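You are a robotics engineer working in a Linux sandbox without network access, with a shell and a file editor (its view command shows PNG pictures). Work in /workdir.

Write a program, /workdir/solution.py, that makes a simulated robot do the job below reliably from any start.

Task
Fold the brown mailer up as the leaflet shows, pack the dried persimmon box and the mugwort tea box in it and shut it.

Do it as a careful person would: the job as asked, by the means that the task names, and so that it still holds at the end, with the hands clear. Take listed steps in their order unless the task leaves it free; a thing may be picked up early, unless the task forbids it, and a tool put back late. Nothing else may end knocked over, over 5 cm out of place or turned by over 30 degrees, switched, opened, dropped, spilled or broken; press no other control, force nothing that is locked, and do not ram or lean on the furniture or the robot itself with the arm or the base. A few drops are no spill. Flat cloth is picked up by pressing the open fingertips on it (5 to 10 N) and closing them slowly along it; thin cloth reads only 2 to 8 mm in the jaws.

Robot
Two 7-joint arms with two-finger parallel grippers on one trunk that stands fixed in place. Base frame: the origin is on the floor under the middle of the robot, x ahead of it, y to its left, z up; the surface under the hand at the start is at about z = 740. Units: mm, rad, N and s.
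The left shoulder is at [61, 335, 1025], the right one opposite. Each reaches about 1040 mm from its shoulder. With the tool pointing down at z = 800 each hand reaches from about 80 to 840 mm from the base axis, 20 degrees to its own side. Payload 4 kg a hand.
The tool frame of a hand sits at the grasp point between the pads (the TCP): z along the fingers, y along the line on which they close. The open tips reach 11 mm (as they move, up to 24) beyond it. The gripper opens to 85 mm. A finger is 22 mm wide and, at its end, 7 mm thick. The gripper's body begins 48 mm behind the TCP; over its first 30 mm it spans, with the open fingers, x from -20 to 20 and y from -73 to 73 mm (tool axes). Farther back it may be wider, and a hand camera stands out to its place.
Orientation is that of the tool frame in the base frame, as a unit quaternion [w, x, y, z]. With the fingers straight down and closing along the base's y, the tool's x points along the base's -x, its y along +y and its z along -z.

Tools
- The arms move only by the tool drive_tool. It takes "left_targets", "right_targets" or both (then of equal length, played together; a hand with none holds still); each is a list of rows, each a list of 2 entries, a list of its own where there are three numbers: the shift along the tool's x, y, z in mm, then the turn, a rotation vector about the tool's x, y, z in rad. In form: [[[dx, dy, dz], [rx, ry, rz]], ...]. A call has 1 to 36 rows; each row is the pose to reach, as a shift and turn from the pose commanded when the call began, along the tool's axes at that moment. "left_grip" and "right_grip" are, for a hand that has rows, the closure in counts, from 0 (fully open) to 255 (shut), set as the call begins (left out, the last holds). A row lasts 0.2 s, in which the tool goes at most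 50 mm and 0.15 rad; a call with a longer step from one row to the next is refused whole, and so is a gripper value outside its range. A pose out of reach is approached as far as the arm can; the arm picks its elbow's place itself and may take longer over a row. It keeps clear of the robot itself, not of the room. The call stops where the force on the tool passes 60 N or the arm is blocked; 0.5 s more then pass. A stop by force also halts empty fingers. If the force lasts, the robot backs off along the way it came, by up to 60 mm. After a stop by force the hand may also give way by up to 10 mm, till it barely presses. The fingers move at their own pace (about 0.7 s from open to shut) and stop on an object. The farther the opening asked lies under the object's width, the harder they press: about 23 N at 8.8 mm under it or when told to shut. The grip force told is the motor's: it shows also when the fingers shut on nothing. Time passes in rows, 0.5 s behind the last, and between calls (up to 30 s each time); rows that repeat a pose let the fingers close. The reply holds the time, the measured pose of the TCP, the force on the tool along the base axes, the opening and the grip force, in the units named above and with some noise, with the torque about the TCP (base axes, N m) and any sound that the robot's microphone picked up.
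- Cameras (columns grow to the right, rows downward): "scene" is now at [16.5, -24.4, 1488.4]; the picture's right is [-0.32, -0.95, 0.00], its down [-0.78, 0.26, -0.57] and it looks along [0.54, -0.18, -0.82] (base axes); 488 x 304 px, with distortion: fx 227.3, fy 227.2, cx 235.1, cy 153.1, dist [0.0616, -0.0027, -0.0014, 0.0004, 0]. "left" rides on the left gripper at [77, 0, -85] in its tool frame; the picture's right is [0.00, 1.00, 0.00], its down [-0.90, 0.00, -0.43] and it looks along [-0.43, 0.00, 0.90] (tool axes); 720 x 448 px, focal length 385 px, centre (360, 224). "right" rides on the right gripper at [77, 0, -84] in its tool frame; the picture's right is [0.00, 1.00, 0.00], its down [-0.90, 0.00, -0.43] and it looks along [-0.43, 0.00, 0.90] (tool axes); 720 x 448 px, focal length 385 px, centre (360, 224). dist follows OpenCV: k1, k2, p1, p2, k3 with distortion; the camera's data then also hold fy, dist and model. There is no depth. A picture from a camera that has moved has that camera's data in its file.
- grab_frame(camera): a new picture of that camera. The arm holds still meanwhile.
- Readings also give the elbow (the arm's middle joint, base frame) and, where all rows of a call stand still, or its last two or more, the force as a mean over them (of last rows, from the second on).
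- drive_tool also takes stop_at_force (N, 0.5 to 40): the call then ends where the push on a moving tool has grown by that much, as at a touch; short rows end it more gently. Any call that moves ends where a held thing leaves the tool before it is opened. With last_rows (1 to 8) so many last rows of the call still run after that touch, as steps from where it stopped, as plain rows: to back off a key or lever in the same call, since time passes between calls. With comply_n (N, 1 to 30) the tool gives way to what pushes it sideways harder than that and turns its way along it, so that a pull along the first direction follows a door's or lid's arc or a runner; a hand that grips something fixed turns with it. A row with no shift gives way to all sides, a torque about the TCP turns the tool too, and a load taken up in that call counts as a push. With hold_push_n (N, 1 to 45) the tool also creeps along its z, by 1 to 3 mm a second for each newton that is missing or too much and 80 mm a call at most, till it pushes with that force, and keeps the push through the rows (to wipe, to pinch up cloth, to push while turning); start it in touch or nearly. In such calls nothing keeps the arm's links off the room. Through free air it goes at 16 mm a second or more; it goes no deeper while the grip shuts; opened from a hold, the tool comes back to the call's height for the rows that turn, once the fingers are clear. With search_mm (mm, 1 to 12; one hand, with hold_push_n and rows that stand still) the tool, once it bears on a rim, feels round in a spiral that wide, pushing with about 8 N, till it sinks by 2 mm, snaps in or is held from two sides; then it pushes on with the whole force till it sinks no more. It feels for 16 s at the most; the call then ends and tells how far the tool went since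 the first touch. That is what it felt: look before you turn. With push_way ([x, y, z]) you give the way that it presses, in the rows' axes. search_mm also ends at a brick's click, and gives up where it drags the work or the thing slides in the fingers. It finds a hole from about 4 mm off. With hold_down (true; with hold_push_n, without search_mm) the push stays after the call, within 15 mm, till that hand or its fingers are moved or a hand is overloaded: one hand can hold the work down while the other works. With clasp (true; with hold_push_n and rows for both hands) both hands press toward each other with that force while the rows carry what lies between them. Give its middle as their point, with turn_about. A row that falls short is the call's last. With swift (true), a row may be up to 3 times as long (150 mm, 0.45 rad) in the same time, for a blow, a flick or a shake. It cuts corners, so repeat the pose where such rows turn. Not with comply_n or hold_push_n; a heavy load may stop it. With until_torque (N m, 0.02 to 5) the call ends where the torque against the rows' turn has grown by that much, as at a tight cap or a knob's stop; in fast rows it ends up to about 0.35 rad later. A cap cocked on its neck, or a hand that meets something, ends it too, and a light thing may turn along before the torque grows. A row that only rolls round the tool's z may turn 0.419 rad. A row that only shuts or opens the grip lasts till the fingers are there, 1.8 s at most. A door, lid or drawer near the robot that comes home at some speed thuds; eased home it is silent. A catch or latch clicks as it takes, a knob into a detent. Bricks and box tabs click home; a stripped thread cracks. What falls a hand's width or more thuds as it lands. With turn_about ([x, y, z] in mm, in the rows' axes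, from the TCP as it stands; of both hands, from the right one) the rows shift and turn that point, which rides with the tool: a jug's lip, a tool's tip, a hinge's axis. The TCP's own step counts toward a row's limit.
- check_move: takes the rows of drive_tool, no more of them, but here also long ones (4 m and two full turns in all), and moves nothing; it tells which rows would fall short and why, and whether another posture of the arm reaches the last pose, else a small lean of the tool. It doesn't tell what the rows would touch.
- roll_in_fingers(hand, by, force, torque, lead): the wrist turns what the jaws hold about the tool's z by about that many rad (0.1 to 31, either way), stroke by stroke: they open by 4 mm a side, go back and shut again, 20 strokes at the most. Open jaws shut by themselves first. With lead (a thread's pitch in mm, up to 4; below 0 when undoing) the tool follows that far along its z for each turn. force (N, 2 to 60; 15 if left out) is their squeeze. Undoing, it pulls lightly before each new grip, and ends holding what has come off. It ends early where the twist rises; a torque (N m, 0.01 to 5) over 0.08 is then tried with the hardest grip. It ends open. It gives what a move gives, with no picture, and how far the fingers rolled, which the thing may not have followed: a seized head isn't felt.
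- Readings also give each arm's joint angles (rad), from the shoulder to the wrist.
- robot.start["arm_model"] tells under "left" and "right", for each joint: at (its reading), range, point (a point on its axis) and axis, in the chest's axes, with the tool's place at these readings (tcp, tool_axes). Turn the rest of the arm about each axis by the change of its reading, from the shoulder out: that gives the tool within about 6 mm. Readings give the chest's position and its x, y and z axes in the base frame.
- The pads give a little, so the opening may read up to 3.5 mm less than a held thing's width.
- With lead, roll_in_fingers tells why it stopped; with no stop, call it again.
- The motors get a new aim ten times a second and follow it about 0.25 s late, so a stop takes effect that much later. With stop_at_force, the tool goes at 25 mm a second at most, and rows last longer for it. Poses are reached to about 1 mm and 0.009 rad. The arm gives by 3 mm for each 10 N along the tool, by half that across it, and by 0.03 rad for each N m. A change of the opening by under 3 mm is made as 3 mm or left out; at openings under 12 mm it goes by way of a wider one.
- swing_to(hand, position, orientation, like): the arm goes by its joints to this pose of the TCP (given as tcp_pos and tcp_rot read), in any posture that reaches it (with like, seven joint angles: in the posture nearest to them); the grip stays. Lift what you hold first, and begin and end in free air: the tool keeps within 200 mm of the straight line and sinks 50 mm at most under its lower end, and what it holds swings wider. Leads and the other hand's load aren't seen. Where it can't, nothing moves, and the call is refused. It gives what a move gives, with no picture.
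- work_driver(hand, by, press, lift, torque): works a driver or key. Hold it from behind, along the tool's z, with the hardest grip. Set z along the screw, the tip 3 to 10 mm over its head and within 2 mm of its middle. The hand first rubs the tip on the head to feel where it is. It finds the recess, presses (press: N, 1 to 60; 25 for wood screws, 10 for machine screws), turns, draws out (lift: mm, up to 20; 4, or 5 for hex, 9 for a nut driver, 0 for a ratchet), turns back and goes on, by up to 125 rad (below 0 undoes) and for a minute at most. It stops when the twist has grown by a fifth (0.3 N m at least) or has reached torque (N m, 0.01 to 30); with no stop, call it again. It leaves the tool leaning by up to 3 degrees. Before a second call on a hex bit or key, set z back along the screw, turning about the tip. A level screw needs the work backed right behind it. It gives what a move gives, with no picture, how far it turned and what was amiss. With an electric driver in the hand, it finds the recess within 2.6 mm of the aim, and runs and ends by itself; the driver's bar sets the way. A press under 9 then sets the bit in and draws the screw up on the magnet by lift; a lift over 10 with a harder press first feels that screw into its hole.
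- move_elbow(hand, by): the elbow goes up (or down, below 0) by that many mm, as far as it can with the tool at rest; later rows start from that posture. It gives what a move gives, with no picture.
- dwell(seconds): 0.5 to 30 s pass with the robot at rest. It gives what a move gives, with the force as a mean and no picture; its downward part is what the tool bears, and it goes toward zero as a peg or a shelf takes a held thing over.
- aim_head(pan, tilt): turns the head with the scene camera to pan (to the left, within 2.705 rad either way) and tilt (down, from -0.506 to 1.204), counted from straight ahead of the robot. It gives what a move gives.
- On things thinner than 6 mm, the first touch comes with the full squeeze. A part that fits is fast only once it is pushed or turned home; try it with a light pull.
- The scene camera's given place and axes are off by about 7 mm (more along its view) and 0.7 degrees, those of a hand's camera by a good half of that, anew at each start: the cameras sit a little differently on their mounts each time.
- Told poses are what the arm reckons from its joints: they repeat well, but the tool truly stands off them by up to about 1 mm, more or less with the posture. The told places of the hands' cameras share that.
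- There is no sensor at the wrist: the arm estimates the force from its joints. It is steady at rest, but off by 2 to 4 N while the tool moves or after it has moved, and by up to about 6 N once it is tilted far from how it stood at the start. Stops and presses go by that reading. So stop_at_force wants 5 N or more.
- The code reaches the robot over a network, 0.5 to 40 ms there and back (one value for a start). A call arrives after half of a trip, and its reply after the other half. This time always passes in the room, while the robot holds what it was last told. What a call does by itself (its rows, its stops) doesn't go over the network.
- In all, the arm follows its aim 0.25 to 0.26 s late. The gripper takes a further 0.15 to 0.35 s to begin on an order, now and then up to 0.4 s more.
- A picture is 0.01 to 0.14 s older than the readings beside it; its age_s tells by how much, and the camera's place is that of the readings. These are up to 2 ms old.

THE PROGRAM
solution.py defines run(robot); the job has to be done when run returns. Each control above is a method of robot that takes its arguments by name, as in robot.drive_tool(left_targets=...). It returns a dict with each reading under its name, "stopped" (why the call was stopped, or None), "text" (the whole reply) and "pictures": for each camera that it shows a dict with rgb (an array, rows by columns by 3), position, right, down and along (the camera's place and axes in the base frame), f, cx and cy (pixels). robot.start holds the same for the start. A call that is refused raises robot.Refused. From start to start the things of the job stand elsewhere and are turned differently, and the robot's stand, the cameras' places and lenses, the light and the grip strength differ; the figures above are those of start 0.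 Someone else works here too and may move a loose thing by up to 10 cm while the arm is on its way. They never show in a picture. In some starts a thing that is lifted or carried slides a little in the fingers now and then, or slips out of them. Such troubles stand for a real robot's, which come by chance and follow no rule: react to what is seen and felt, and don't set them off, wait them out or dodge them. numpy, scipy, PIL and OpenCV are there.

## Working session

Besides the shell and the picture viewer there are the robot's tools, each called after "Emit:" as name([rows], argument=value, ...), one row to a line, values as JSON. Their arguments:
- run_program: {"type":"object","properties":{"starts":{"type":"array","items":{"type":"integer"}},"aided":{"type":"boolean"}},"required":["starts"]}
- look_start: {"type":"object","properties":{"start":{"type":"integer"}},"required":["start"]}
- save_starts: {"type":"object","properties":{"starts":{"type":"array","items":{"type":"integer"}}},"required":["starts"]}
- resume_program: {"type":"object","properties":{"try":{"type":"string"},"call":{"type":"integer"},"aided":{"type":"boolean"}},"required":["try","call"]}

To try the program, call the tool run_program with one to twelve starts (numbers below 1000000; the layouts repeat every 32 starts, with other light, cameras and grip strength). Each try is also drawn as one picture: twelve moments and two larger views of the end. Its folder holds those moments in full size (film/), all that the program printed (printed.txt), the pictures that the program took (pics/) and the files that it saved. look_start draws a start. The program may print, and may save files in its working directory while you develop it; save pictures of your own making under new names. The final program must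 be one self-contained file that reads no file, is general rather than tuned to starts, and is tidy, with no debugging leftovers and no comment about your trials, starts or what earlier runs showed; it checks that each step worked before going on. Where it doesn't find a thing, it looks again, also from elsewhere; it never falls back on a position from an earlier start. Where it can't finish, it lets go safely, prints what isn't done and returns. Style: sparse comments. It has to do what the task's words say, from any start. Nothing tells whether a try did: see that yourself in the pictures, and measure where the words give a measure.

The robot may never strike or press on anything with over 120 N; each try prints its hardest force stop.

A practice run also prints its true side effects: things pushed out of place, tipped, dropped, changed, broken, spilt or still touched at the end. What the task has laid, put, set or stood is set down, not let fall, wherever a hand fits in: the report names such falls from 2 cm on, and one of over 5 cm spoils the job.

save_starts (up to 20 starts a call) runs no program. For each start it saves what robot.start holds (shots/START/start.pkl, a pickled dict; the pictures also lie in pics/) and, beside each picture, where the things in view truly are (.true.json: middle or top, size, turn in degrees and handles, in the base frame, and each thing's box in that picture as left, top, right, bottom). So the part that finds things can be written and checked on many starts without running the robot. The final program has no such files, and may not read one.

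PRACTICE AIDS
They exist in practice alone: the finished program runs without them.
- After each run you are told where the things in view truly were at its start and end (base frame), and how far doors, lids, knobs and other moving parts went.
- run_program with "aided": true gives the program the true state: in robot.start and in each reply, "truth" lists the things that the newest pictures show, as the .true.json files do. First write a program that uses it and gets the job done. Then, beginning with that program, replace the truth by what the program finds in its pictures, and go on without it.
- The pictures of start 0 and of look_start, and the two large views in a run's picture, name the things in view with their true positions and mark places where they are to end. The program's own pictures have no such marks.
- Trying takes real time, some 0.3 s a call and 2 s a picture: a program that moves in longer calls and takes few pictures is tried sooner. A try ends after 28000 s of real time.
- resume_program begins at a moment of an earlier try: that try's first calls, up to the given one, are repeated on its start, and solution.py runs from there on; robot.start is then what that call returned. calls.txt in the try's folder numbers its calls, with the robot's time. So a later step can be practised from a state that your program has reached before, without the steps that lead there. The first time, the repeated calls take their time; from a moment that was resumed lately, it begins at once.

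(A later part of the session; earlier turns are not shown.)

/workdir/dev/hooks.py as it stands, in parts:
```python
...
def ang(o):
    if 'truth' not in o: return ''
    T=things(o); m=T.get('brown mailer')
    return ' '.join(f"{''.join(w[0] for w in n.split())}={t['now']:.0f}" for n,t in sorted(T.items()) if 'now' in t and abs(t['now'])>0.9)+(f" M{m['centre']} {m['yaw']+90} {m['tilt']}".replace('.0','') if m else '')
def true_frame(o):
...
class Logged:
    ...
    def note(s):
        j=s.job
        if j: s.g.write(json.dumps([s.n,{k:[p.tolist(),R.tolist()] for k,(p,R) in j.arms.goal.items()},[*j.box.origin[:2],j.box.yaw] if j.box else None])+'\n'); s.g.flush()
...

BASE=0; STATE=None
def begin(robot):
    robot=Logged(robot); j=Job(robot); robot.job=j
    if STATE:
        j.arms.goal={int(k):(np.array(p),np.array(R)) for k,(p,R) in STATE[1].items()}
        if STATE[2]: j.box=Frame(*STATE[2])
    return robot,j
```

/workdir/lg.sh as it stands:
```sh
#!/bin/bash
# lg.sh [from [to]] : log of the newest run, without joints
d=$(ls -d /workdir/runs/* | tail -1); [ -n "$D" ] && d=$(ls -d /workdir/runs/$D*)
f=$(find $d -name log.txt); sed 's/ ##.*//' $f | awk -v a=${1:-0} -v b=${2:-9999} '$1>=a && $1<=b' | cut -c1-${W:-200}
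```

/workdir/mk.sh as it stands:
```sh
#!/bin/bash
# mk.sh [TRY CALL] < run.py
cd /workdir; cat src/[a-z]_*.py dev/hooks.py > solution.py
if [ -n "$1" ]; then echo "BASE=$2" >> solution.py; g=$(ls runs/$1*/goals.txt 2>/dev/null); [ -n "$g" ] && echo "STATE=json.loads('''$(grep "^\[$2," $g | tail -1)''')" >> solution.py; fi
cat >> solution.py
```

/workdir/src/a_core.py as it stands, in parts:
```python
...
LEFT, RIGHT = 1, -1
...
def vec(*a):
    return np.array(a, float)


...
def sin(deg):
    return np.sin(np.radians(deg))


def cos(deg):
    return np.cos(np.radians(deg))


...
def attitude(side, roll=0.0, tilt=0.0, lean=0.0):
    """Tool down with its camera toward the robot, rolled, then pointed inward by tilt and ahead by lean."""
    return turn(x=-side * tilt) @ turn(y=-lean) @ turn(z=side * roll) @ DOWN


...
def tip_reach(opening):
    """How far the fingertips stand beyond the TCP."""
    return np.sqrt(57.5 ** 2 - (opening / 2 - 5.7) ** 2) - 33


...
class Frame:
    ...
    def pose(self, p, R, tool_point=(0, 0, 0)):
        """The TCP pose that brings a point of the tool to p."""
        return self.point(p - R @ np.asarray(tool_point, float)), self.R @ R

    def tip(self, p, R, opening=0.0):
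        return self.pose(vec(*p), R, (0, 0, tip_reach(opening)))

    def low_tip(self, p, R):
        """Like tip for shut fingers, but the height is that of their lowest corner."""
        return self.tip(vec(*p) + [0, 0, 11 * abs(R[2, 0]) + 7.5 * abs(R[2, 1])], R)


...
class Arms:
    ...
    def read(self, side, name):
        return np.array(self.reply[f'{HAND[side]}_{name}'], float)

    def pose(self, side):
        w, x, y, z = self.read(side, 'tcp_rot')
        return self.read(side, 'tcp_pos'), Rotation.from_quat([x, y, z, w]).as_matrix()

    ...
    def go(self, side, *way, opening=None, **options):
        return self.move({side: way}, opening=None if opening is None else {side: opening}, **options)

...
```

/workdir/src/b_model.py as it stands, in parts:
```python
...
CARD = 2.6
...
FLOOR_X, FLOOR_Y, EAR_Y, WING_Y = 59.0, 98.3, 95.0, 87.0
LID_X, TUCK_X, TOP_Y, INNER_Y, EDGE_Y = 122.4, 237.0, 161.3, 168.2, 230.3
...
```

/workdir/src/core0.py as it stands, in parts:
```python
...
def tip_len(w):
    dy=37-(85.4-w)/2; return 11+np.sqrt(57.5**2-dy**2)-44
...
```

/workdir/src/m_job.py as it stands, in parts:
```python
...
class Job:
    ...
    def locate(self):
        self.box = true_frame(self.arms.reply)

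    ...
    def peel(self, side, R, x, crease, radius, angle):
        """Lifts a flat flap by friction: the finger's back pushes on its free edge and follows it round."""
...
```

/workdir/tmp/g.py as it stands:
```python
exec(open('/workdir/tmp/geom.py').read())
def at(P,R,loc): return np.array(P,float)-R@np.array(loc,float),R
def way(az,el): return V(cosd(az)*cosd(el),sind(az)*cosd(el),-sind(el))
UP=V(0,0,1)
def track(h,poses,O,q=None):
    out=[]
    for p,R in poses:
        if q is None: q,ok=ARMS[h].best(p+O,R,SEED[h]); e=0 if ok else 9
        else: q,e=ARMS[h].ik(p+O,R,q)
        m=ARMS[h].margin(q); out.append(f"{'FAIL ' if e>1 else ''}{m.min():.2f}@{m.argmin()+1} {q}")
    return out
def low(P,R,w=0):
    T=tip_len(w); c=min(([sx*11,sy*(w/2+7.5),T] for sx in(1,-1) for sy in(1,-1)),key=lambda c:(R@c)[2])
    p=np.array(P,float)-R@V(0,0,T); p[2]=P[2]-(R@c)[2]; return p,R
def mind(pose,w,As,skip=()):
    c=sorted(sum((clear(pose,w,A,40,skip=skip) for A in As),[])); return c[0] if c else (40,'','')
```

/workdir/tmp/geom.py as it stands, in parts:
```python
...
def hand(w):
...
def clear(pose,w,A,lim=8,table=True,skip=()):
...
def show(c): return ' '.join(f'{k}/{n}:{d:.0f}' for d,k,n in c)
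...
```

```bash
cd /workdir && W=220 ./lg.sh
```

```text
66 run:465 t164.6 L[0.2 277.7 53.0] F[1 0 1] o61 bw=68 fw=71 lfe=83 l=-1 rbe=82 rfe=83 rlw=4 M[512, -23, 741] 2 0 
67 run:466 t165.5 L[-0.2 276.4 10.9] F[1 -1 0] o61 bw=68 fw=71 lfe=83 l=-1 rbe=82 rfe=83 rlw=4 M[512, -23, 741] 2 0 
68 run:467 t167.4 L[0.4 262.1 1.1] F[1 3 1] o61 bw=68 fw=71 lfe=83 l=-1 rbe=82 rfe=83 rlw=4 M[512, -23, 741] 2 0 
69 run:469 t168.7 L[-0.3 257.0 35.4] F[1 2 0] o61 bw=68 fw=71 lfe=83 liw=6 low=9 lwt=6 l=-1 rbe=82 rfe=83 rlw=4 M[512, -23, 741] 2 0 
70 run:469 t170.1 L[0.3 244.0 65.7] F[1 -1 0] o61 bw=68 fw=71 lbe=82 l=-1 rbe=82 rfe=83 rlw=4 M[512, -23, 741] 2 0 
71 run:469 t171.4 L[-0.2 224.6 91.7] F[0 -1 0] o61 bw=68 fw=71 lfe=83 l=-1 rbe=82 rfe=83 rlw=4 M[512, -23, 741] 2 0 
72 run:469 t172.7 L[0.2 198.5 110.5] F[1 0 1] o61 bw=68 fw=71 lbe=82 lfe=83 rbe=82 rfe=83 M[512, -23, 741] 2 0 
73 run:469 t174.1 L[-0.1 168.0 121.8] F[1 -1 0] o61 bw=68 fw=71 lbe=82 lfe=83 rbe=82 rfe=83 M[512, -23, 741] 2 0 
74 run:469 t175.5 L[-0.2 136.5 124.7] F[0 0 2] o61 bw=68 fw=71 lbe=82 lfe=83 rbe=82 rfe=83 rlw=4 M[512, -23, 741] 2 0 
75 run:471 t176.7 L[-0.7 107.1 122.1] F[1 0 1] o61 bw=68 fw=71 lbe=82 lfe=83 l=-1 rbe=82 rfe=83 rlw=4 M[512, -23, 741] 2 0 
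76 run:471 t177.8 L[0.1 93.9 116.2] F[0 -1 0] o61 bw=68 fw=71 lbe=82 lfe=83 l=-1 rbe=82 rfe=83 rlw=4 M[512, -23, 741] 2 0 
77 run:471 t178.9 L[-0.3 82.0 107.6] F[0 -1 -1] o61 bw=68 fw=71 lbe=82 lfe=83 l=-1 rbe=82 rfe=83 rlw=4 M[512, -23, 741] 2 0 
78 run:471 t180.0 L[-0.1 72.5 96.3] F[0 -1 0] o61 bw=68 fw=71 lbe=82 lfe=83 l=-1 rbe=82 rfe=83 rlw=4 M[512, -23, 741] 2 0 
79 run:471 t181.2 L[-0.6 67.5 82.9] F[0 0 1] o61 bw=68 fw=71 lbe=82 lfe=83 l=-1 rbe=82 rfe=83 M[512, -23, 741] 2 0 
80 run:471 t182.4 L[-0.1 66.1 68.2] F[0 -1 1] o61 bw=68 fw=71 lbe=82 lfe=83 l=-1 rbe=82 rfe=83 M[512, -23, 741] 2 0 
81 run:471 t183.5 L[-0.7 67.1 53.6] F[0 -1 1] o61 bw=68 fw=71 lbe=82 lfe=83 l=-1 rbe=82 rfe=83 M[512, -23, 741] 2 0 
82 run:471 t184.7 L[0.1 72.8 40.2] F[0 -1 1] o61 bw=68 fw=71 lbe=82 lfe=83 l=-1 rbe=82 rfe=83 M[512, -23, 741] 2 0 
83 run:471 t185.8 L[-0.9 81.5 28.1] F[1 -1 0] o61 bw=68 fw=71 lbe=82 lfe=83 rbe=82 rfe=83 M[512, -23, 741] 2 0 
84 run:471 t186.9 L[0.3 93.7 19.6] F[1 -2 0] o61 bw=68 fw=71 lbe=82 lfe=83 rbe=82 rfe=83 M[513, -23, 741] 2 0 
85 run:472 tNone bw=68 fw=71 lbe=82 lfe=83 rbe=82 rfe=83 M[513, -23, 741] 2 0 taken
```

```bash
cd /workdir && cat > run2.py <<'E'
def run(robot):
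    robot,j=begin(robot); j.locate(); arms,box=j.arms,j.box; side=LEFT
    arms.goal[RIGHT]=box.low_tip((-3,-55,CARD-15),attitude(RIGHT,270,tilt=15))
    w=0; R=attitude(side)
    def back(y,z): return box.pose(vec(0,side*y,z),R,(0,-side*(w/2+7.5),tip_reach(w)))
    def pad(y,z,w=w,R=R): return box.pose(vec(0,side*y,z),R,(0,-side*w/2,tip_reach(w)))
    arms.go(side, box.tip((0, side * 260, 90), attitude(side, 90, tilt=20)), back(EDGE_Y+10,50), opening=w)
    arms.go(side, back(EDGE_Y+9,8))
    arms.go(side, back(EDGE_Y+8,-1.5),back(EDGE_Y-7,-1),step=4)
    rad=lambda a:np.interp(a,(0,20,45,90),(125,123,121,116))
    arc=lambda a:back(FLOOR_Y+rad(a)*cos(a),0.5+rad(a)*sin(a))
    for a in range(0,90,10): arms.go(side,*(arc(a+k) for k in(2.5,5,7.5,10)))
    for a in range(90,200,15):
        arms.go(side,*(pad(91.4+50*cos(a+k),65.6+50*sin(a+k)) for k in(5,10,15)))
    robot.grab_frame(camera='left'); robot.note()
E
./mk.sh 019 65 < run2.py
```

```text
(no output)
```

Emit:
resume_program(try="019_start4", call=65, aided=true)

```text
start 4: the program ran to its end; ended at 189 s after 21 calls; force stops 0; side effects: parcel is still touched; picture: runs/022_start4/film.png
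truly, at the start (base frame, mm): brown mailer middle [569.0, -169.0, 741.0], turned -45.0 degrees; dried persimmon box middle [643.0, 215.0, 750.0], turned -99.0 degrees; brown mailer inside top [572.0, -166.0, 743.0], turned -45.0 degrees; mugwort tea box middle [680.0, -475.0, 749.0], turned -90.0 degrees; brown mailer left inner wall middle [428.0, -28.0, 741.0], turned to 0.0 degrees (shut 90.0, open 0.0); brown mailer left wall top middle [452.0, -52.0, 741.0], turned to 0.0 degrees (shut 90.0, open 0.0); brown mailer left outer wall middle [477.0, -77.0, 741.0], turned to -0.0 degrees (shut 90.0, open 0.0); brown mailer left back ear middle [546.0, -20.0, 741.0], turned to 0.0 degrees (shut 90.0, open 0.0); brown mailer left front ear middle [420.0, -146.0, 741.0], turned to -0.0 degrees (shut 90.0, open 0.0); brown mailer front wall middle [505.0, -233.0, 741.0], turned to 0.0 degrees (shut 90.0, open 0.0); brown mailer right front ear middle [592.0, -317.0, 741.0], turned to -0.0 degrees (shut 90.0, open 0.0); brown mailer left lid wing middle [618.0, 37.0, 741.0], turned to 0.0 degrees (shut 90.0, open 0.0); brown mailer right outer wall middle [661.0, -260.0, 741.0], turned to -0.0 degrees (shut 90.0, open 0.0); brown mailer back wall middle [633.0, -104.0, 741.0], turned to -0.0 degrees (shut 90.0, open 0.0); brown mailer right wall top middle [686.0, -285.0, 741.0], turned to 0.0 degrees (shut 90.0, open 0.0); brown mailer right inner wall middle [710.0, -309.0, 741.0], turned to 0.0 degrees (shut 90.0, open 0.0)
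truly, at the end (base frame, mm): brown mailer middle [513.0, -23.0, 741.0], turned -88.0 degrees; dried persimmon box middle [643.0, 215.0, 750.0], turned -99.0 degrees; brown mailer inside top [517.0, -23.0, 743.0], turned -88.0 degrees; mugwort tea box middle [680.0, -475.0, 749.0], turned -90.0 degrees; brown mailer right front ear middle [472.0, -123.0, 778.0], turned to 83.0 degrees (shut 90.0, open 0.0); brown mailer right back ear middle [562.0, -120.0, 779.0], turned to 82.5 degrees (shut 90.0, open 0.0); brown mailer left front ear middle [465.0, 73.0, 778.0], turned to 83.3 degrees (shut 90.0, open 0.0); brown mailer right outer wall middle [518.0, -153.0, 742.0], turned to 0.1 degrees (shut 90.0, open 0.0); brown mailer left back ear middle [555.0, 77.0, 779.0], turned to 81.7 degrees (shut 90.0, open 0.0); brown mailer front wall middle [443.0, -26.0, 771.0], turned to 71.2 degrees (shut 90.0, open 0.0); brown mailer back wall middle [583.0, -20.0, 771.0], turned to 68.1 degrees (shut 90.0, open 0.0); brown mailer left outer wall middle [507.0, 107.0, 742.0], turned to 0.1 degrees (shut 90.0, open 0.0); brown mailer right wall top middle [519.0, -188.0, 742.0], turned to -0.1 degrees (shut 90.0, open 0.0); brown mailer lid middle [617.0, -19.0, 853.0], turned to -1.0 degrees (shut 90.0, open 0.0); brown mailer left lid wing middle [613.0, 91.0, 854.0], turned to 0.1 degrees (shut 90.0, open 0.0); brown mailer left wall top middle [506.0, 142.0, 742.0], turned to 2.4 degrees (shut 90.0, open 0.0)
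truly, parts that move: brown mailer left inner wall turns from 90 (shut) to 0 (open) degrees: 0 at the start, -1.6 to 14.6 on the way, -1.6 at the end; brown mailer left wall top turns from 90 (shut) to 0 (open) degrees: 0 at the start, -0.2 to 17.5 on the way, 2.4 at the end; brown mailer left outer wall turns from 90 (shut) to 0 (open) degrees: -0 at the start, -0 to 13.2 on the way, 0.1 at the end; brown mailer left back ear turns from 90 (shut) to 0 (open) degrees: 0 at the start, 0 to 81.8 on the way, 81.7 at the end; brown mailer left front ear turns from 90 (shut) to 0 (open) degrees: -0 at the start, -0 to 83.3 on the way, 83.3 at the end; brown mailer front wall turns from 90 (shut) to 0 (open) degrees: 0 at the start, 0 to 71.2 on the way, 71.2 at the end; brown mailer right front ear turns from 90 (shut) to 0 (open) degrees: -0 at the start, -0 to 83 on the way, 83 at the end; brown mailer left lid wing turns from 90 (shut) to 0 (open) degrees: 0 at the start, 0 to 0.1 on the way, 0.1 at the end
```

```bash
cd /workdir && W=220 ./lg.sh
```

```text
66 run:465 t164.6 L[0.2 247.6 50.4] F[1 0 0] o0 bw=68 fw=71 lbe=82 l=-1 rbe=82 rfe=83 rlw=4 M[512, -23, 741] 2 0 
67 run:466 t165.5 L[-0.0 246.6 8.1] F[1 -1 0] o0 bw=68 fw=71 lfe=83 l=-1 rbe=82 rfe=83 rlw=4 M[512, -23, 741] 2 0 
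68 run:467 t167.4 L[0.2 234.9 -0.1] F[0 6 4] o0 bw=68 fw=71 lbe=82 lfe=83 rbe=82 rfe=83 rlw=4 M[512, -23, 741] 2 0 
69 run:470 t168.7 L[-0.2 231.5 21.2] F[2 6 1] o0 bw=68 fw=71 lbe=82 lfe=83 liw=8 low=2 lwt=8 rbe=82 rfe=83 rlw=4 M[512, -23, 741] 2 0 
70 run:470 t170.1 L[0.0 225.0 41.6] F[1 4 1] o0 bw=68 fw=71 lbe=82 lfe=83 liw=12 low=7 lwt=12 rbe=82 rfe=83 rlw=4 M[512, -23, 741] 2 0 
71 run:470 t171.4 L[-0.0 213.9 61.2] F[1 2 1] o0 bw=68 fw=71 lbe=82 lfe=83 liw=15 low=13 lwt=18 rbe=82 rfe=83 rlw=4 M[512, -23, 741] 2 0 
72 run:470 t172.9 L[0.3 198.7 78.2] F[1 -1 1] o0 bw=68 fw=71 lbe=82 lfe=83 liw=-2 lwt=2 rbe=82 rfe=83 M[512, -23, 741] 2 0 
73 run:470 t174.2 L[-0.4 183.6 93.1] F[1 -1 0] o0 bw=68 fw=71 lbe=82 lfe=83 liw=-2 lwt=2 rbe=82 rfe=83 M[512, -23, 741] 2 0 
74 run:470 t175.5 L[0.0 165.9 104.5] F[0 -1 1] o0 bw=68 fw=71 lbe=82 lfe=83 liw=-2 lwt=2 rbe=82 rfe=83 M[512, -23, 741] 2 0 
75 run:470 t177.0 L[-0.5 146.6 111.8] F[1 0 0] o0 bw=68 fw=71 lbe=82 lfe=83 liw=-2 lwt=2 rbe=82 rfe=83 M[512, -23, 741] 2 0 
76 run:470 t178.3 L[-0.5 126.7 116.0] F[0 -1 0] o0 bw=68 fw=71 lbe=82 lfe=83 lwt=2 rbe=82 rfe=83 rlw=4 M[512, -23, 741] 2 0 
77 run:470 t179.7 L[-0.4 106.3 116.5] F[1 0 0] o0 bw=68 fw=71 lbe=82 lfe=83 lwt=2 rbe=82 rfe=83 rlw=4 M[512, -23, 741] 2 0 
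78 run:472 t180.8 L[-0.1 79.1 113.6] F[1 0 0] o0 bw=68 fw=71 lbe=82 lfe=83 l=-1 rbe=82 rfe=83 rlw=4 M[512, -23, 741] 2 0 
79 run:472 t181.9 L[0.1 67.1 109.5] F[-1 -2 1] o0 bw=68 fw=71 lbe=82 lfe=83 l=-1 rbe=82 rfe=83 rlw=4 M[512, -23, 741] 2 0 
80 run:472 t183.0 L[-0.2 56.4 101.6] F[0 -2 1] o0 bw=68 fw=71 lbe=82 lfe=83 l=-1 rbe=82 rfe=83 rlw=4 M[512, -23, 741] 2 0 
81 run:472 t184.2 L[-0.1 48.2 91.5] F[0 0 1] o0 bw=68 fw=71 lbe=82 lfe=83 l=-1 rbe=82 rfe=83 rlw=4 M[512, -23, 741] 2 0 
82 run:472 t185.3 L[-0.8 43.9 79.2] F[1 -1 0] o0 bw=68 fw=71 lbe=82 lfe=83 l=-1 rbe=82 rfe=83 rlw=4 M[512, -23, 741] 2 0 
83 run:472 t186.4 L[-0.5 42.2 65.6] F[1 -2 0] o0 bw=68 fw=71 lbe=82 lfe=83 l=-1 rbe=82 rfe=83 rlw=4 M[512, -23, 741] 2 0 
84 run:472 t187.5 L[-0.7 43.1 52.7] F[1 0 1] o0 bw=68 fw=71 lbe=82 lfe=83 lwt=2 l=-1 rbe=82 rfe=83 M[513, -23, 741] 2 0 
85 run:472 t188.7 L[-0.4 48.2 41.2] F[-1 -1 1] o0 bw=68 fw=71 lbe=82 lfe=83 lwt=2 l=-1 rbe=82 rfe=83 M[513, -23, 741] 2 0 
86 run:473 tNone bw=68 fw=71 lbe=82 lfe=83 lwt=2 l=-1 rbe=82 rfe=83 M[513, -23, 741] 2 0 taken
```

```bash
cd /workdir && cat > run2.py <<'E'
def run(robot):
    robot,j=begin(robot); j.locate(); arms,box=j.arms,j.box; side=LEFT
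    arms.goal[RIGHT]=box.low_tip((-3,-55,CARD-15),attitude(RIGHT,270,tilt=15))
    w=0; R=attitude(side)
    def tip(y,z,tilt=0): return box.tip((0,side*y,z),attitude(side,tilt=tilt))
    arms.go(side, box.tip((0, side * 260, 90), attitude(side, 90, tilt=20)), tip(EDGE_Y+17,50), opening=w)
    j.peel(side,R,0,166,64.3,55)
    arms.go(side,tip(240,40,10),tip(238,9,25),tip(227,9,25),step=15)
    def arc(a):
        r=np.interp(a,(0,20,53,90),(128,120,108,104))
        return tip(FLOOR_Y+r*cos(a),r*sin(a),25)
    for a in range(5,85,10): arms.go(side,*(arc(a+k) for k in(2.5,5,7.5,10)))
    for a in range(75,200,15):
        arms.go(side,*(tip(95+np.interp(a+k,(90,180),(42,52))*cos(a+k),65+np.interp(a+k,(90,180),(42,52))*sin(a+k),np.interp(a+k,(90,150),(25,0))) for k in(5,10,15)))
    robot.grab_frame(camera='left'); robot.note()
E
./mk.sh 019 65 < run2.py
```

```text
(no output)
```

Emit:
resume_program(try="019_start4", call=65, aided=true)

```text
start 4: the program ran to its end; ended at 195 s after 24 calls; force stops 0; side effects: parcel is still touched; parcel left inner is still touched; picture: runs/023_start4/film.png
truly, at the start (base frame, mm): brown mailer middle [569.0, -169.0, 741.0], turned -45.0 degrees; dried persimmon box middle [643.0, 215.0, 750.0], turned -99.0 degrees; brown mailer inside top [572.0, -166.0, 743.0], turned -45.0 degrees; mugwort tea box middle [680.0, -475.0, 749.0], turned -90.0 degrees; brown mailer left inner wall middle [428.0, -28.0, 741.0], turned to 0.0 degrees (shut 90.0, open 0.0); brown mailer left wall top middle [452.0, -52.0, 741.0], turned to 0.0 degrees (shut 90.0, open 0.0); brown mailer left outer wall middle [477.0, -77.0, 741.0], turned to -0.0 degrees (shut 90.0, open 0.0); brown mailer left back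 ear middle [546.0, -20.0, 741.0], turned to 0.0 degrees (shut 90.0, open 0.0); brown mailer left front ear middle [420.0, -146.0, 741.0], turned to -0.0 degrees (shut 90.0, open 0.0); brown mailer front wall middle [505.0, -233.0, 741.0], turned to 0.0 degrees (shut 90.0, open 0.0); brown mailer right front ear middle [592.0, -317.0, 741.0], turned to -0.0 degrees (shut 90.0, open 0.0); brown mailer left lid wing middle [618.0, 37.0, 741.0], turned to 0.0 degrees (shut 90.0, open 0.0); brown mailer right outer wall middle [661.0, -260.0, 741.0], turned to -0.0 degrees (shut 90.0, open 0.0); brown mailer back wall middle [633.0, -104.0, 741.0], turned to -0.0 degrees (shut 90.0, open 0.0); brown mailer right wall top middle [686.0, -285.0, 741.0], turned to 0.0 degrees (shut 90.0, open 0.0); brown mailer right inner wall middle [710.0, -309.0, 741.0], turned to 0.0 degrees (shut 90.0, open 0.0)
truly, at the end (base frame, mm): brown mailer middle [513.0, -23.0, 741.0], turned -88.0 degrees; dried persimmon box middle [643.0, 215.0, 750.0], turned -99.0 degrees; brown mailer inside top [517.0, -23.0, 743.0], turned -88.0 degrees; mugwort tea box middle [680.0, -475.0, 749.0], turned -90.0 degrees; brown mailer left inner wall middle [510.0, 44.0, 793.0], turned to 104.1 degrees (shut 90.0, open 0.0); brown mailer left wall top middle [509.0, 71.0, 808.0], turned to 17.7 degrees (shut 90.0, open 0.0); brown mailer right front ear middle [472.0, -123.0, 779.0], turned to 83.0 degrees (shut 90.0, open 0.0); brown mailer left outer wall middle [509.0, 74.0, 773.0], turned to 92.4 degrees (shut 90.0, open 0.0); brown mailer right back ear middle [563.0, -120.0, 779.0], turned to 82.5 degrees (shut 90.0, open 0.0); brown mailer left front ear middle [465.0, 67.0, 779.0], turned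 to 96.7 degrees (shut 90.0, open 0.0); brown mailer right outer wall middle [518.0, -153.0, 742.0], turned to 0.1 degrees (shut 90.0, open 0.0); brown mailer front wall middle [444.0, -26.0, 771.0], turned to 71.0 degrees (shut 90.0, open 0.0); brown mailer back wall middle [583.0, -20.0, 771.0], turned to 68.1 degrees (shut 90.0, open 0.0); brown mailer right wall top middle [519.0, -188.0, 742.0], turned to -0.1 degrees (shut 90.0, open 0.0); brown mailer lid middle [617.0, -19.0, 853.0], turned to -1.0 degrees (shut 90.0, open 0.0); brown mailer left lid wing middle [613.0, 91.0, 853.0], turned to 0.1 degrees (shut 90.0, open 0.0)
truly, parts that move: brown mailer left inner wall turns from 90 (shut) to 0 (open) degrees: 0 at the start, 0 to 104.1 on the way, 104.1 at the end; brown mailer left wall top turns from 90 (shut) to 0 (open) degrees: 0 at the start, -0.2 to 19.1 on the way, 17.7 at the end; brown mailer left outer wall turns from 90 (shut) to 0 (open) degrees: -0 at the start, -0.1 to 94.8 on the way, 92.4 at the end; brown mailer left back ear turns from 90 (shut) to 0 (open) degrees: 0 at the start, 0 to 102.5 on the way, 96.1 at the end; brown mailer left front ear turns from 90 (shut) to 0 (open) degrees: -0 at the start, -0 to 104.5 on the way, 96.7 at the end; brown mailer front wall turns from 90 (shut) to 0 (open) degrees: 0 at the start, 0 to 71.2 on the way, 71 at the end; brown mailer right front ear turns from 90 (shut) to 0 (open) degrees: -0 at the start, -0 to 83 on the way, 83 at the end; brown mailer left lid wing turns from 90 (shut) to 0 (open) degrees: 0 at the start, 0 to 0.1 on the way, 0.1 at the end
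```

```bash
cd /workdir && W=220 ./lg.sh
```

```text
66 run:464 t164.8 L[-0.3 248.0 50.3] F[1 0 0] o0 bw=68 fw=71 lfe=83 l=-1 rbe=82 rfe=83 rlw=4 M[512, -23, 741] 2 0 
67 peel:276 t165.6 L[-0.3 246.7 7.8] F[0 -1 0] o0 bw=68 fw=71 lfe=83 l=-1 rbe=82 rfe=83 rlw=4 M[512, -23, 741] 2 0 
68 peel:277 t167.6 L[0.1 234.8 -0.1] F[0 6 4] o0 bw=68 fw=71 lbe=82 lfe=83 rbe=82 rfe=83 rlw=4 M[512, -23, 741] 2 0 
69 peel:278 t170.3 L[-0.3 211.2 48.9] F[0 6 6] o0 bw=68 fw=71 lbe=82 lfe=83 liw=37 lwt=15 rbe=82 rfe=83 rlw=4 M[512, -23, 741] 2 0 
70 peel:279 t171.4 L[-0.4 216.1 61.6] F[1 -2 0] o0 bw=68 fw=71 lbe=82 lfe=83 liw=13 rbe=82 rfe=83 rlw=4 M[512, -23, 741] 2 0 
71 run:466 t173.3 L[0.9 230.8 9.2] F[1 4 2] o0 bw=68 fw=71 lbe=82 lfe=83 liw=13 rbe=82 rfe=83 rlw=4 M[512, -23, 741] 2 0 
72 run:470 t174.7 L[0.7 219.8 32.4] F[1 5 4] o0 bw=68 fw=71 lbe=82 lfe=83 liw=29 lwt=9 rbe=82 rfe=83 rlw=4 M[512, -23, 741] 2 0 
73 run:470 t176.0 L[0.4 206.9 50.7] F[2 2 2] o0 bw=68 fw=71 lbe=82 lfe=83 liw=35 low=5 lwt=14 rbe=82 rfe=83 rlw=4 M[512, -23, 741] 2 0 
74 run:470 t177.3 L[0.3 193.2 66.2] F[2 1 1] o0 bw=68 fw=71 lbe=82 lfe=83 liw=39 low=12 lwt=16 rbe=82 rfe=83 M[512, -23, 741] 2 0 
75 run:470 t178.7 L[-0.2 177.2 78.7] F[0 0 0] o0 bw=68 fw=71 lbe=82 lfe=83 liw=44 low=20 lwt=17 rbe=82 rfe=83 M[512, -23, 741] 2 0 
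76 run:470 t180.0 L[-0.2 160.5 88.2] F[0 0 1] o0 bw=68 fw=71 lbe=82 lfe=83 liw=49 low=28 lwt=18 rbe=82 rfe=83 M[512, -23, 741] 2 0 
77 run:470 t181.3 L[-0.4 144.1 96.9] F[0 0 2] o0 bw=68 fw=71 lbe=82 lfe=83 liw=48 low=38 lwt=18 rbe=82 rfe=83 M[512, -23, 741] 2 0 
78 run:470 t182.6 L[0.0 126.3 102.5] F[0 0 2] o0 bw=68 fw=71 lbe=82 lfe=83 liw=49 low=48 lwt=17 rbe=82 rfe=83 M[512, -23, 741] 2 0 
79 run:470 t184.0 L[-0.5 108.7 104.5] F[1 0 2] o0 bw=68 fw=71 lbe=82 lfe=83 liw=50 low=57 lwt=17 rbe=82 rfe=83 M[512, -23, 741] 2 0 
80 run:472 t185.1 L[-0.2 95.7 107.9] F[-1 0 1] o0 bw=68 fw=71 lbe=82 lfe=83 liw=46 low=67 lwt=16 rbe=82 rfe=83 M[512, -23, 741] 2 0 
81 run:472 t187.0 L[-0.3 84.7 107.3] F[2 -1 3] o0 bw=68 fw=71 lbe=82 lfe=83 liw=46 low=73 lwt=15 rbe=82 rfe=83 M[512, -23, 741] 2 0 
82 run:472 t188.1 L[-0.0 73.8 104.5] F[0 0 1] o0 bw=68 fw=71 lbe=85 lfe=86 liw=45 low=80 lwt=15 l=-1 rbe=82 rfe=83 M[513, -23, 741] 2 0 
83 run:472 t189.2 L[-0.4 63.4 98.5] F[0 1 2] o0 bw=68 fw=71 lbe=87 lfe=88 liw=48 low=85 lwt=16 l=-1 rbe=82 rfe=83 M[513, -23, 741] 2 0 
84 run:472 t190.4 L[-0.4 54.3 89.6] F[2 -1 3] o0 bw=68 fw=71 lbe=91 lfe=90 liw=52 low=90 lwt=17 l=-1 rbe=82 rfe=83 M[513, -23, 741] 2 0 
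85 run:472 t191.5 L[-0.4 48.0 78.0] F[-1 -1 3] o0 bw=68 fw=71 lbe=97 lfe=97 liw=62 low=93 lwt=18 l=-1 rbe=82 rfe=83 M[513, -23, 741] 2 0 
86 run:472 t192.6 L[-0.2 44.0 65.3] F[1 -1 2] o0 bw=68 fw=71 lbe=102 lfe=104 liw=75 low=95 lwt=19 l=-1 rbe=82 rfe=83 M[513, -23, 741] 2 0 
87 run:472 t193.7 L[-0.7 45.6 51.7] F[0 -1 4] o0 bw=68 fw=71 lbe=102 lfe=103 liw=93 low=94 lwt=19 l=-1 rbe=82 rfe=83 M[513, -23, 741] 2 0 
88 run:472 t194.9 L[0.2 49.3 44.2] F[0 -1 12] o0 bw=68 fw=71 lbe=96 lfe=97 liw=104 low=92 lwt=18 l=-1 rbe=82 rfe=83 M[513, -23, 741] 2 0 
89 run:473 tNone bw=68 fw=71 lbe=96 lfe=97 liw=104 low=92 lwt=18 l=-1 rbe=82 rfe=83 M[513, -23, 741] 2 0 taken
```

```bash
cd /workdir && cat > tmp/t1.py <<'E'
exec(open('/workdir/tmp/g.py').read())
ns={}; exec(open('/workdir/src/a_core.py').read(),ns); att=ns['attitude']
for w in (0,15,28,45,66,85):
    H=hand(w); T=tip_len(w); P=np.vstack(list(H.values()))
    print(w,round(T,1),[ (int(d),round(P[(abs(T-P[:,2]-d)<5),1].max())) for d in range(10,140,10)])
for wall,w,z in((70,66,66),(80,46,61),(90,28,55)):
  for lean in (0,5):
    A=dict(fw=wall,bw=wall,rfe=82,rbe=82,lfe=82,lbe=82)
    R=att(-1,270,0,lean); pose=at((0,-100,z),R,(0,0,tip_len(w)))
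    print(wall,lean,show(clear(pose,w,A,6)))
E
python3 tmp/t1.py
```

```text
0 24.2 [(10, 14), (20, 14), (30, 14), (40, 28), (50, 35), (60, 42), (70, 52), (80, 59), (90, 64), (100, 57), (110, 44), (120, 42), (130, 38)]
15 24.5 [(10, 21), (20, 21), (30, 21), (40, 31), (50, 42), (60, 48), (70, 54), (80, 60), (90, 66), (100, 65), (110, 48), (120, 42), (130, 38)]
28 23.9 [(10, 28), (20, 28), (30, 28), (40, 38), (50, 46), (60, 51), (70, 56), (80, 61), (90, 66), (100, 67), (110, 51), (120, 42), (130, 38)]
45 22.0 [(10, 36), (20, 36), (30, 36), (40, 46), (50, 54), (60, 58), (70, 60), (80, 63), (90, 66), (100, 68), (110, 59), (120, 42), (130, 38)]
66 17.6 [(10, 46), (20, 46), (30, 46), (40, 57), (50, 64), (60, 65), (70, 66), (80, 67), (90, 68), (100, 68), (110, 66), (120, 42), (130, 38)]
85 11.2 [(10, 56), (20, 56), (30, 56), (40, 66), (50, 74), (60, 73), (70, 72), (80, 70), (90, 69), (100, 68), (110, 64), (120, 38), (130, 38)]
70 0 pad-/rbe:0 pad+/rfe:0
70 5 pad+/rfe:-1 back+/rfe:3 pad-/rbe:4
80 0 pad-/rbe:-1 pad+/rfe:-1 back+/rfe:5 back-/rbe:5
80 5 pad+/rfe:-1 back+/rfe:2 pad-/rbe:2
90 0 link-/rlw:-1 link-/lid:-1 pad-/rbe:-0 pad+/rfe:-0 back+/rfe:3 back-/rbe:3
90 5 link-/rlw:-1 pad+/rfe:-1 link-/lid:-1 pad-/rbe:0 back+/rfe:0 back-/rbe:5
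```

```bash
cd /workdir && cat > run2.py <<'E'
def run(robot):
    robot,j=begin(robot); j.locate(); arms,box=j.arms,j.box; side=LEFT
    arms.goal[RIGHT]=box.low_tip((-3,-55,CARD-15),attitude(RIGHT,270,tilt=15))
    H=attitude(RIGHT,270)
    arms.go(RIGHT,box.tip((-3,-70,90),attitude(RIGHT,270,10)),box.tip((0,-100,90),H))
    arms.go(RIGHT,box.tip((0,-100,78),H,66),opening=66,rest=3)
    arms.go(RIGHT,box.tip((0,-100,61),H,66),step=5)
    arms.go(RIGHT,box.tip((0,-100,55),H,46),opening=46,step=3,rest=1)
    arms.go(RIGHT,box.tip((0,-100,42),H,28),opening=28,step=3,rest=1)
    robot.grab_frame(camera='right')
    def tip(y,z,tilt=0): return box.tip((0,side*y,z),attitude(side,tilt=tilt))
    arms.go(side, box.tip((0, side * 260, 90), attitude(side, 90, tilt=20)), tip(EDGE_Y+17,50), opening=0)
    arms.go(side, tip(EDGE_Y+16,8))
    arms.go(side, tip(EDGE_Y+15,-1.5),tip(EDGE_Y+0.5,-1),step=4)
    def arc(a):
        r=np.interp(a,(0,12,30,55,90),(132.5,130,120,108,104))
        return tip(FLOOR_Y+r*cos(a),r*sin(a),np.interp(a,(4,20),(0,32)))
    for a in range(0,30,6): arms.go(side,*(arc(a+k) for k in(2,4,6)))
    for a in range(30,75,15): arms.go(side,*(arc(a+k) for k in(5,10,15)))
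    for a in range(75,200,15):
        arms.go(side,*(tip(95+np.interp(a+k,(90,180),(42,52))*cos(a+k),65+np.interp(a+k,(90,180),(42,52))*sin(a+k),np.interp(a+k,(90,150),(32,0))) for k in(5,10,15)))
    robot.grab_frame(camera='left'); robot.note()
E
./mk.sh 019 65 < run2.py
```

```text
(no output)
```

Emit:
resume_program(try="019_start4", call=65, aided=true)

```text
start 4: the program ran to its end; ended at 195 s after 27 calls; force stops 0; side effects: parcel right front ear is still touched; parcel right back ear is still touched; parcel right dust is still touched; picture: runs/024_start4/film.png
truly, at the start (base frame, mm): brown mailer middle [569.0, -169.0, 741.0], turned -45.0 degrees; dried persimmon box middle [643.0, 215.0, 750.0], turned -99.0 degrees; brown mailer inside top [572.0, -166.0, 743.0], turned -45.0 degrees; mugwort tea box middle [680.0, -475.0, 749.0], turned -90.0 degrees; brown mailer left inner wall middle [428.0, -28.0, 741.0], turned to 0.0 degrees (shut 90.0, open 0.0); brown mailer left wall top middle [452.0, -52.0, 741.0], turned to 0.0 degrees (shut 90.0, open 0.0); brown mailer left outer wall middle [477.0, -77.0, 741.0], turned to -0.0 degrees (shut 90.0, open 0.0); brown mailer left back ear middle [546.0, -20.0, 741.0], turned to 0.0 degrees (shut 90.0, open 0.0); brown mailer left front ear middle [420.0, -146.0, 741.0], turned to -0.0 degrees (shut 90.0, open 0.0); brown mailer front wall middle [505.0, -233.0, 741.0], turned to 0.0 degrees (shut 90.0, open 0.0); brown mailer right front ear middle [592.0, -317.0, 741.0], turned to -0.0 degrees (shut 90.0, open 0.0); brown mailer left lid wing middle [618.0, 37.0, 741.0], turned to 0.0 degrees (shut 90.0, open 0.0); brown mailer right outer wall middle [661.0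, -260.0, 741.0], turned to -0.0 degrees (shut 90.0, open 0.0); brown mailer back wall middle [633.0, -104.0, 741.0], turned to -0.0 degrees (shut 90.0, open 0.0); brown mailer right wall top middle [686.0, -285.0, 741.0], turned to 0.0 degrees (shut 90.0, open 0.0); brown mailer right inner wall middle [710.0, -309.0, 741.0], turned to 0.0 degrees (shut 90.0, open 0.0)
truly, at the end (base frame, mm): brown mailer middle [512.0, -25.0, 741.0], turned -88.0 degrees; dried persimmon box middle [643.0, 215.0, 750.0], turned -99.0 degrees; brown mailer inside top [516.0, -25.0, 743.0], turned -88.0 degrees; mugwort tea box middle [680.0, -475.0, 749.0], turned -90.0 degrees; brown mailer right front ear middle [484.0, -123.0, 771.0], turned to 85.4 degrees (shut 90.0, open 0.0); brown mailer right back ear middle [547.0, -121.0, 771.0], turned to 85.6 degrees (shut 90.0, open 0.0); brown mailer left front ear middle [476.0, 71.0, 771.0], turned to 83.5 degrees (shut 90.0, open 0.0); brown mailer left back ear middle [540.0, 75.0, 771.0], turned to 81.8 degrees (shut 90.0, open 0.0); brown mailer right outer wall middle [517.0, -155.0, 742.0], turned to 0.1 degrees (shut 90.0, open 0.0); brown mailer right lid wing middle [580.0, -133.0, 862.0], turned to -0.1 degrees (shut 90.0, open 0.0); brown mailer front wall middle [454.0, -27.0, 773.0], turned to 92.3 degrees (shut 90.0, open 0.0); brown mailer back wall middle [570.0, -23.0, 773.0], turned to 91.7 degrees (shut 90.0, open 0.0); brown mailer right wall top middle [518.0, -190.0, 742.0], turned to -0.1 degrees (shut 90.0, open 0.0); brown mailer left outer wall middle [507.0, 105.0, 742.0], turned to -0.0 degrees (shut 90.0, open 0.0); brown mailer lid middle [575.0, -23.0, 862.0], turned to -8.0 degrees (shut 90.0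, open 0.0); brown mailer left lid wing middle [571.0, 88.0, 862.0], turned to 0.1 degrees (shut 90.0, open 0.0)
truly, parts that move: brown mailer left inner wall turns from 90 (shut) to 0 (open) degrees: 0 at the start, -1.6 to 15 on the way, -1.6 at the end; brown mailer left wall top turns from 90 (shut) to 0 (open) degrees: 0 at the start, -0.2 to 19.8 on the way, 5 at the end; brown mailer left outer wall turns from 90 (shut) to 0 (open) degrees: -0 at the start, -0 to 7.6 on the way, -0 at the end; brown mailer left back ear turns from 90 (shut) to 0 (open) degrees: 0 at the start, 0 to 81.9 on the way, 81.8 at the end; brown mailer left front ear turns from 90 (shut) to 0 (open) degrees: -0 at the start, -0 to 83.6 on the way, 83.5 at the end; brown mailer front wall turns from 90 (shut) to 0 (open) degrees: 0 at the start, 0 to 92.3 on the way, 92.3 at the end; brown mailer right front ear turns from 90 (shut) to 0 (open) degrees: -0 at the start, -0 to 85.4 on the way, 85.4 at the end; brown mailer left lid wing turns from 90 (shut) to 0 (open) degrees: 0 at the start, 0 to 0.1 on the way, 0.1 at the end
```

```bash
cd /workdir && W=220 ./lg.sh
```

```text
66 run:463 t160.8 R[-0.9 -100.2 89.6] F[0 -1 1] o0 fw=71 lbe=82 lfe=83 l=-1 rbe=82 rfe=83 rlw=4 M[512, -24, 741] 2 0 
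67 run:464 t162.1 R[-1.0 -100.3 77.6] F[0 1 1] o66 fw=71 lbe=82 lfe=83 rbe=82 rfe=83 rlw=4 M[512, -24, 741] 2 0 
68 run:465 t163.4 R[-0.3 -100.3 64.4] F[1 -1 8] o67 fw=72 lbe=82 lfe=83 rbe=83 rfe=83 rlw=4 M[512, -24, 741] 2 0 
69 run:466 t165.0 R[-1.0 -99.9 57.2] F[1 -1 6] o47 fw=85 lbe=82 lfe=83 rbe=83 rfe=84 rlw=4 M[512, -24, 741] 2 0 
70 run:467 t166.6 R[1.1 -99.4 50.5] F[-3 0 17] o32 bw=91 lbe=82 lfe=83 rbe=84 rfe=84 M[512, -24, 741] 2 0 
71 run:468 tNone bw=91 lbe=82 lfe=83 rbe=84 rfe=84 M[512, -24, 741] 2 0 taken
72 run:470 t172.2 L[0.5 247.8 49.6] F[0 -1 1] o0 bw=92 fw=92 lbe=82 l=-8 rbe=84 rfe=84 M[512, -24, 741] 2 0 
73 run:471 t173.7 L[-0.4 247.5 7.6] F[1 -1 1] o0 bw=92 fw=92 lbe=82 l=-8 rbe=84 rfe=84 M[512, -24, 741] 2 0 
74 run:472 t175.6 L[0.3 234.6 -0.1] F[0 4 5] o0 bw=92 fw=92 lbe=82 l=-8 rbe=84 rfe=84 M[512, -24, 741] 2 0 
75 run:476 t176.7 L[0.2 232.2 12.7] F[0 4 0] o0 bw=92 fw=92 lbe=82 liw=4 low=1 lwt=5 l=-8 rbe=84 rfe=84 M[512, -24, 741] 2 0 
76 run:476 t177.8 L[0.4 228.2 26.6] F[0 2 0] o0 bw=92 fw=92 lbe=82 liw=8 low=4 lwt=8 l=-8 rbe=85 rfe=85 M[512, -25, 741] 2 0 
77 run:476 t179.0 L[0.2 221.3 39.5] F[0 2 0] o0 bw=92 fw=92 lbe=82 liw=13 low=6 lwt=13 l=-8 rbe=85 rfe=85 M[512, -25, 741] 2 0 
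78 run:476 t180.1 L[0.1 213.7 50.7] F[0 2 1] o0 bw=92 fw=92 lbe=82 liw=15 low=8 lwt=20 l=-8 rbe=85 rfe=85 M[512, -25, 741] 2 0 
79 run:476 t181.2 L[0.6 203.5 60.5] F[0 -1 1] o0 bw=92 fw=92 liw=-2 lwt=5 l=-8 rbe=85 rfe=85 M[512, -25, 741] 2 0 
80 run:477 t182.4 L[-0.0 179.1 80.1] F[1 -1 0] o0 bw=92 fw=92 lbe=82 liw=-2 lwt=5 rbe=85 rfe=85 M[512, -25, 741] 2 0 
81 run:477 t183.5 L[0.1 153.0 94.1] F[0 -1 1] o0 bw=92 fw=92 lbe=82 lfe=84 liw=-2 lwt=5 rbe=86 rfe=85 M[512, -25, 741] 2 0 
82 run:477 t184.6 L[0.6 127.2 103.0] F[0 -1 1] o0 bw=92 fw=92 lbe=82 lfe=84 lwt=5 rbe=86 rfe=85 M[512, -25, 741] 2 0 
83 run:479 t185.8 L[0.1 96.2 107.7] F[1 -1 1] o0 bw=92 fw=92 lbe=82 lfe=84 l=-8 rbe=86 rfe=85 M[512, -25, 741] 2 0 
84 run:479 t186.9 L[-0.0 85.3 108.2] F[1 -2 0] o0 bw=92 fw=92 lbe=82 lfe=84 l=-8 rbe=86 rfe=85 M[512, -25, 741] 2 0 
85 run:479 t188.0 L[0.1 73.6 105.0] F[-1 -2 0] o0 bw=92 fw=92 lbe=82 lfe=84 l=-8 rbe=86 rfe=85 M[512, -25, 742] 2 0 
86 run:479 t189.1 L[-0.4 63.2 98.8] F[0 0 2] o0 bw=92 fw=92 lbe=82 lfe=84 l=-8 rbe=86 rfe=85 M[512, -25, 742] 2 0 
87 run:479 t190.5 L[0.1 54.1 90.7] F[2 -1 1] o0 bw=92 fw=92 lbe=82 lfe=84 l=-8 rbe=86 rfe=85 M[512, -25, 742] 2 0 
88 run:479 t191.6 L[-0.4 47.4 78.9] F[-1 -2 0] o0 bw=92 fw=92 lbe=82 lfe=84 l=-8 rbe=86 rfe=85 M[512, -25, 741] 2 0 
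89 run:479 t192.8 L[-0.0 44.0 65.8] F[0 -2 1] o0 bw=92 fw=92 lbe=82 lfe=84 l=-8 rbe=86 rfe=85 M[512, -25, 741] 2 0 
90 run:479 t193.9 L[0.0 45.4 52.7] F[0 -1 1] o0 bw=92 fw=92 lbe=82 lfe=84 l=-8 rbe=86 rfe=85 M[512, -25, 741] 2 0 
91 run:479 t195.0 L[0.0 51.1 39.6] F[1 -1 1] o0 bw=92 fw=92 lbe=82 lfe=84 l=-8 rbe=86 rfe=85 M[512, -25, 741] 2 0 
92 run:480 tNone bw=92 fw=92 lbe=82 lfe=84 l=-8 rbe=86 rfe=85 M[512, -25, 741] 2 0 taken
```

```bash
cd /workdir && sed -i "s/={t\['now'\]:.0f}/={t['now']:.{DEC}f}/; s/^BASE=0; STATE=None/BASE=0; STATE=None; DEC=0/" dev/hooks.py && cat > run2.py <<'E'
DEC=1
def run(robot):
    robot,j=begin(robot); j.locate(); arms,box=j.arms,j.box; side=LEFT; print(box.origin,box.yaw)
    def tip(y,z,tilt=0): return box.tip((0,side*y,z),attitude(side,tilt=tilt))
    arms.go(side, tip(EDGE_Y+15,-1.5),tip(EDGE_Y+0.5,-1),step=4)
    robot.grab_frame(camera='left')
    def arc(a):
        r=np.interp(a,(0,12,30,55,90),(132.5,130,120,108,104))
        return tip(FLOOR_Y+r*cos(a),r*sin(a),np.interp(a,(4,20),(0,32)))
    for a in range(0,18,6): arms.go(side,*(arc(a+k) for k in(2,4,6))); robot.grab_frame(camera='left')
    for a in range(19,31): 
        arms.go(side,arc(a))
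        if a%3==0: robot.grab_frame(camera='left')
    robot.note()
E
./mk.sh 024 73 < run2.py
```

```text
(no output)
```

Emit:
resume_program(try="024_start4", call=73, aided=true)

```text
start 4: the program ran to its end; ended at 188 s after 24 calls; force stops 0; side effects: parcel right front ear is still touched; parcel right back ear is still touched; parcel right dust is still touched; picture: runs/025_start4/film.png
truly, at the start (base frame, mm): brown mailer middle [569.0, -169.0, 741.0], turned -45.0 degrees; dried persimmon box middle [643.0, 215.0, 750.0], turned -99.0 degrees; brown mailer inside top [572.0, -166.0, 743.0], turned -45.0 degrees; mugwort tea box middle [680.0, -475.0, 749.0], turned -90.0 degrees; brown mailer left inner wall middle [428.0, -28.0, 741.0], turned to 0.0 degrees (shut 90.0, open 0.0); brown mailer left wall top middle [452.0, -52.0, 741.0], turned to 0.0 degrees (shut 90.0, open 0.0); brown mailer left outer wall middle [477.0, -77.0, 741.0], turned to -0.0 degrees (shut 90.0, open 0.0); brown mailer left back ear middle [546.0, -20.0, 741.0], turned to 0.0 degrees (shut 90.0, open 0.0); brown mailer left front ear middle [420.0, -146.0, 741.0], turned to -0.0 degrees (shut 90.0, open 0.0); brown mailer front wall middle [505.0, -233.0, 741.0], turned to 0.0 degrees (shut 90.0, open 0.0); brown mailer right front ear middle [592.0, -317.0, 741.0], turned to -0.0 degrees (shut 90.0, open 0.0); brown mailer left lid wing middle [618.0, 37.0, 741.0], turned to 0.0 degrees (shut 90.0, open 0.0); brown mailer right outer wall middle [661.0, -260.0, 741.0], turned to -0.0 degrees (shut 90.0, open 0.0); brown mailer back wall middle [633.0, -104.0, 741.0], turned to -0.0 degrees (shut 90.0, open 0.0); brown mailer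 right wall top middle [686.0, -285.0, 741.0], turned to 0.0 degrees (shut 90.0, open 0.0); brown mailer right inner wall middle [710.0, -309.0, 741.0], turned to 0.0 degrees (shut 90.0, open 0.0)
truly, at the end (base frame, mm): brown mailer middle [512.0, -26.0, 741.0], turned -88.0 degrees; dried persimmon box middle [643.0, 215.0, 750.0], turned -99.0 degrees; brown mailer inside top [516.0, -25.0, 743.0], turned -88.0 degrees; mugwort tea box middle [680.0, -475.0, 749.0], turned -90.0 degrees; brown mailer right front ear middle [484.0, -124.0, 771.0], turned to 85.7 degrees (shut 90.0, open 0.0); brown mailer right back ear middle [548.0, -121.0, 771.0], turned to 85.7 degrees (shut 90.0, open 0.0); brown mailer right outer wall middle [517.0, -155.0, 742.0], turned to 0.1 degrees (shut 90.0, open 0.0); brown mailer left inner wall middle [504.0, 173.0, 745.0], turned to -1.4 degrees (shut 90.0, open 0.0); brown mailer right lid wing middle [580.0, -133.0, 862.0], turned to 0.1 degrees (shut 90.0, open 0.0); brown mailer left wall top middle [505.0, 139.0, 742.0], turned to 7.0 degrees (shut 90.0, open 0.0); brown mailer right wall top middle [518.0, -190.0, 742.0], turned to -0.1 degrees (shut 90.0, open 0.0); brown mailer left outer wall middle [507.0, 104.0, 742.0], turned to -0.0 degrees (shut 90.0, open 0.0); brown mailer front wall middle [454.0, -28.0, 773.0], turned to 92.3 degrees (shut 90.0, open 0.0); brown mailer back wall middle [570.0, -23.0, 773.0], turned to 91.6 degrees (shut 90.0, open 0.0); brown mailer right inner wall middle [520.0, -225.0, 742.0], turned to 0.1 degrees (shut 90.0, open 0.0); brown mailer lid middle [575.0, -23.0, 862.0], turned to -8.0 degrees (shut 90.0, open 0.0)
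truly, parts that move: brown mailer left inner wall turns from 90 (shut) to 0 (open) degrees: 0 at the start, -1.4 to 14.6 on the way, -1.4 at the end; brown mailer left wall top turns from 90 (shut) to 0 (open) degrees: 0 at the start, -0.2 to 27.2 on the way, 7 at the end; brown mailer left outer wall turns from 90 (shut) to 0 (open) degrees: -0 at the start, -0 to 7.4 on the way, -0 at the end; brown mailer left back ear turns from 90 (shut) to 0 (open) degrees: 0 at the start, 0 to 81.8 on the way, 81.8 at the end; brown mailer left front ear turns from 90 (shut) to 0 (open) degrees: -0 at the start, -0 to 83.3 on the way, 83.3 at the end; brown mailer front wall turns from 90 (shut) to 0 (open) degrees: 0 at the start, 0 to 92.3 on the way, 92.3 at the end; brown mailer right front ear turns from 90 (shut) to 0 (open) degrees: -0 at the start, -0 to 85.7 on the way, 85.7 at the end; brown mailer left lid wing turns from 90 (shut) to 0 (open) degrees: 0 at the start, 0 to 0.1 on the way, 0.1 at the end
[511.77777778 -24.         740.        ] 2.0057700445659603
```

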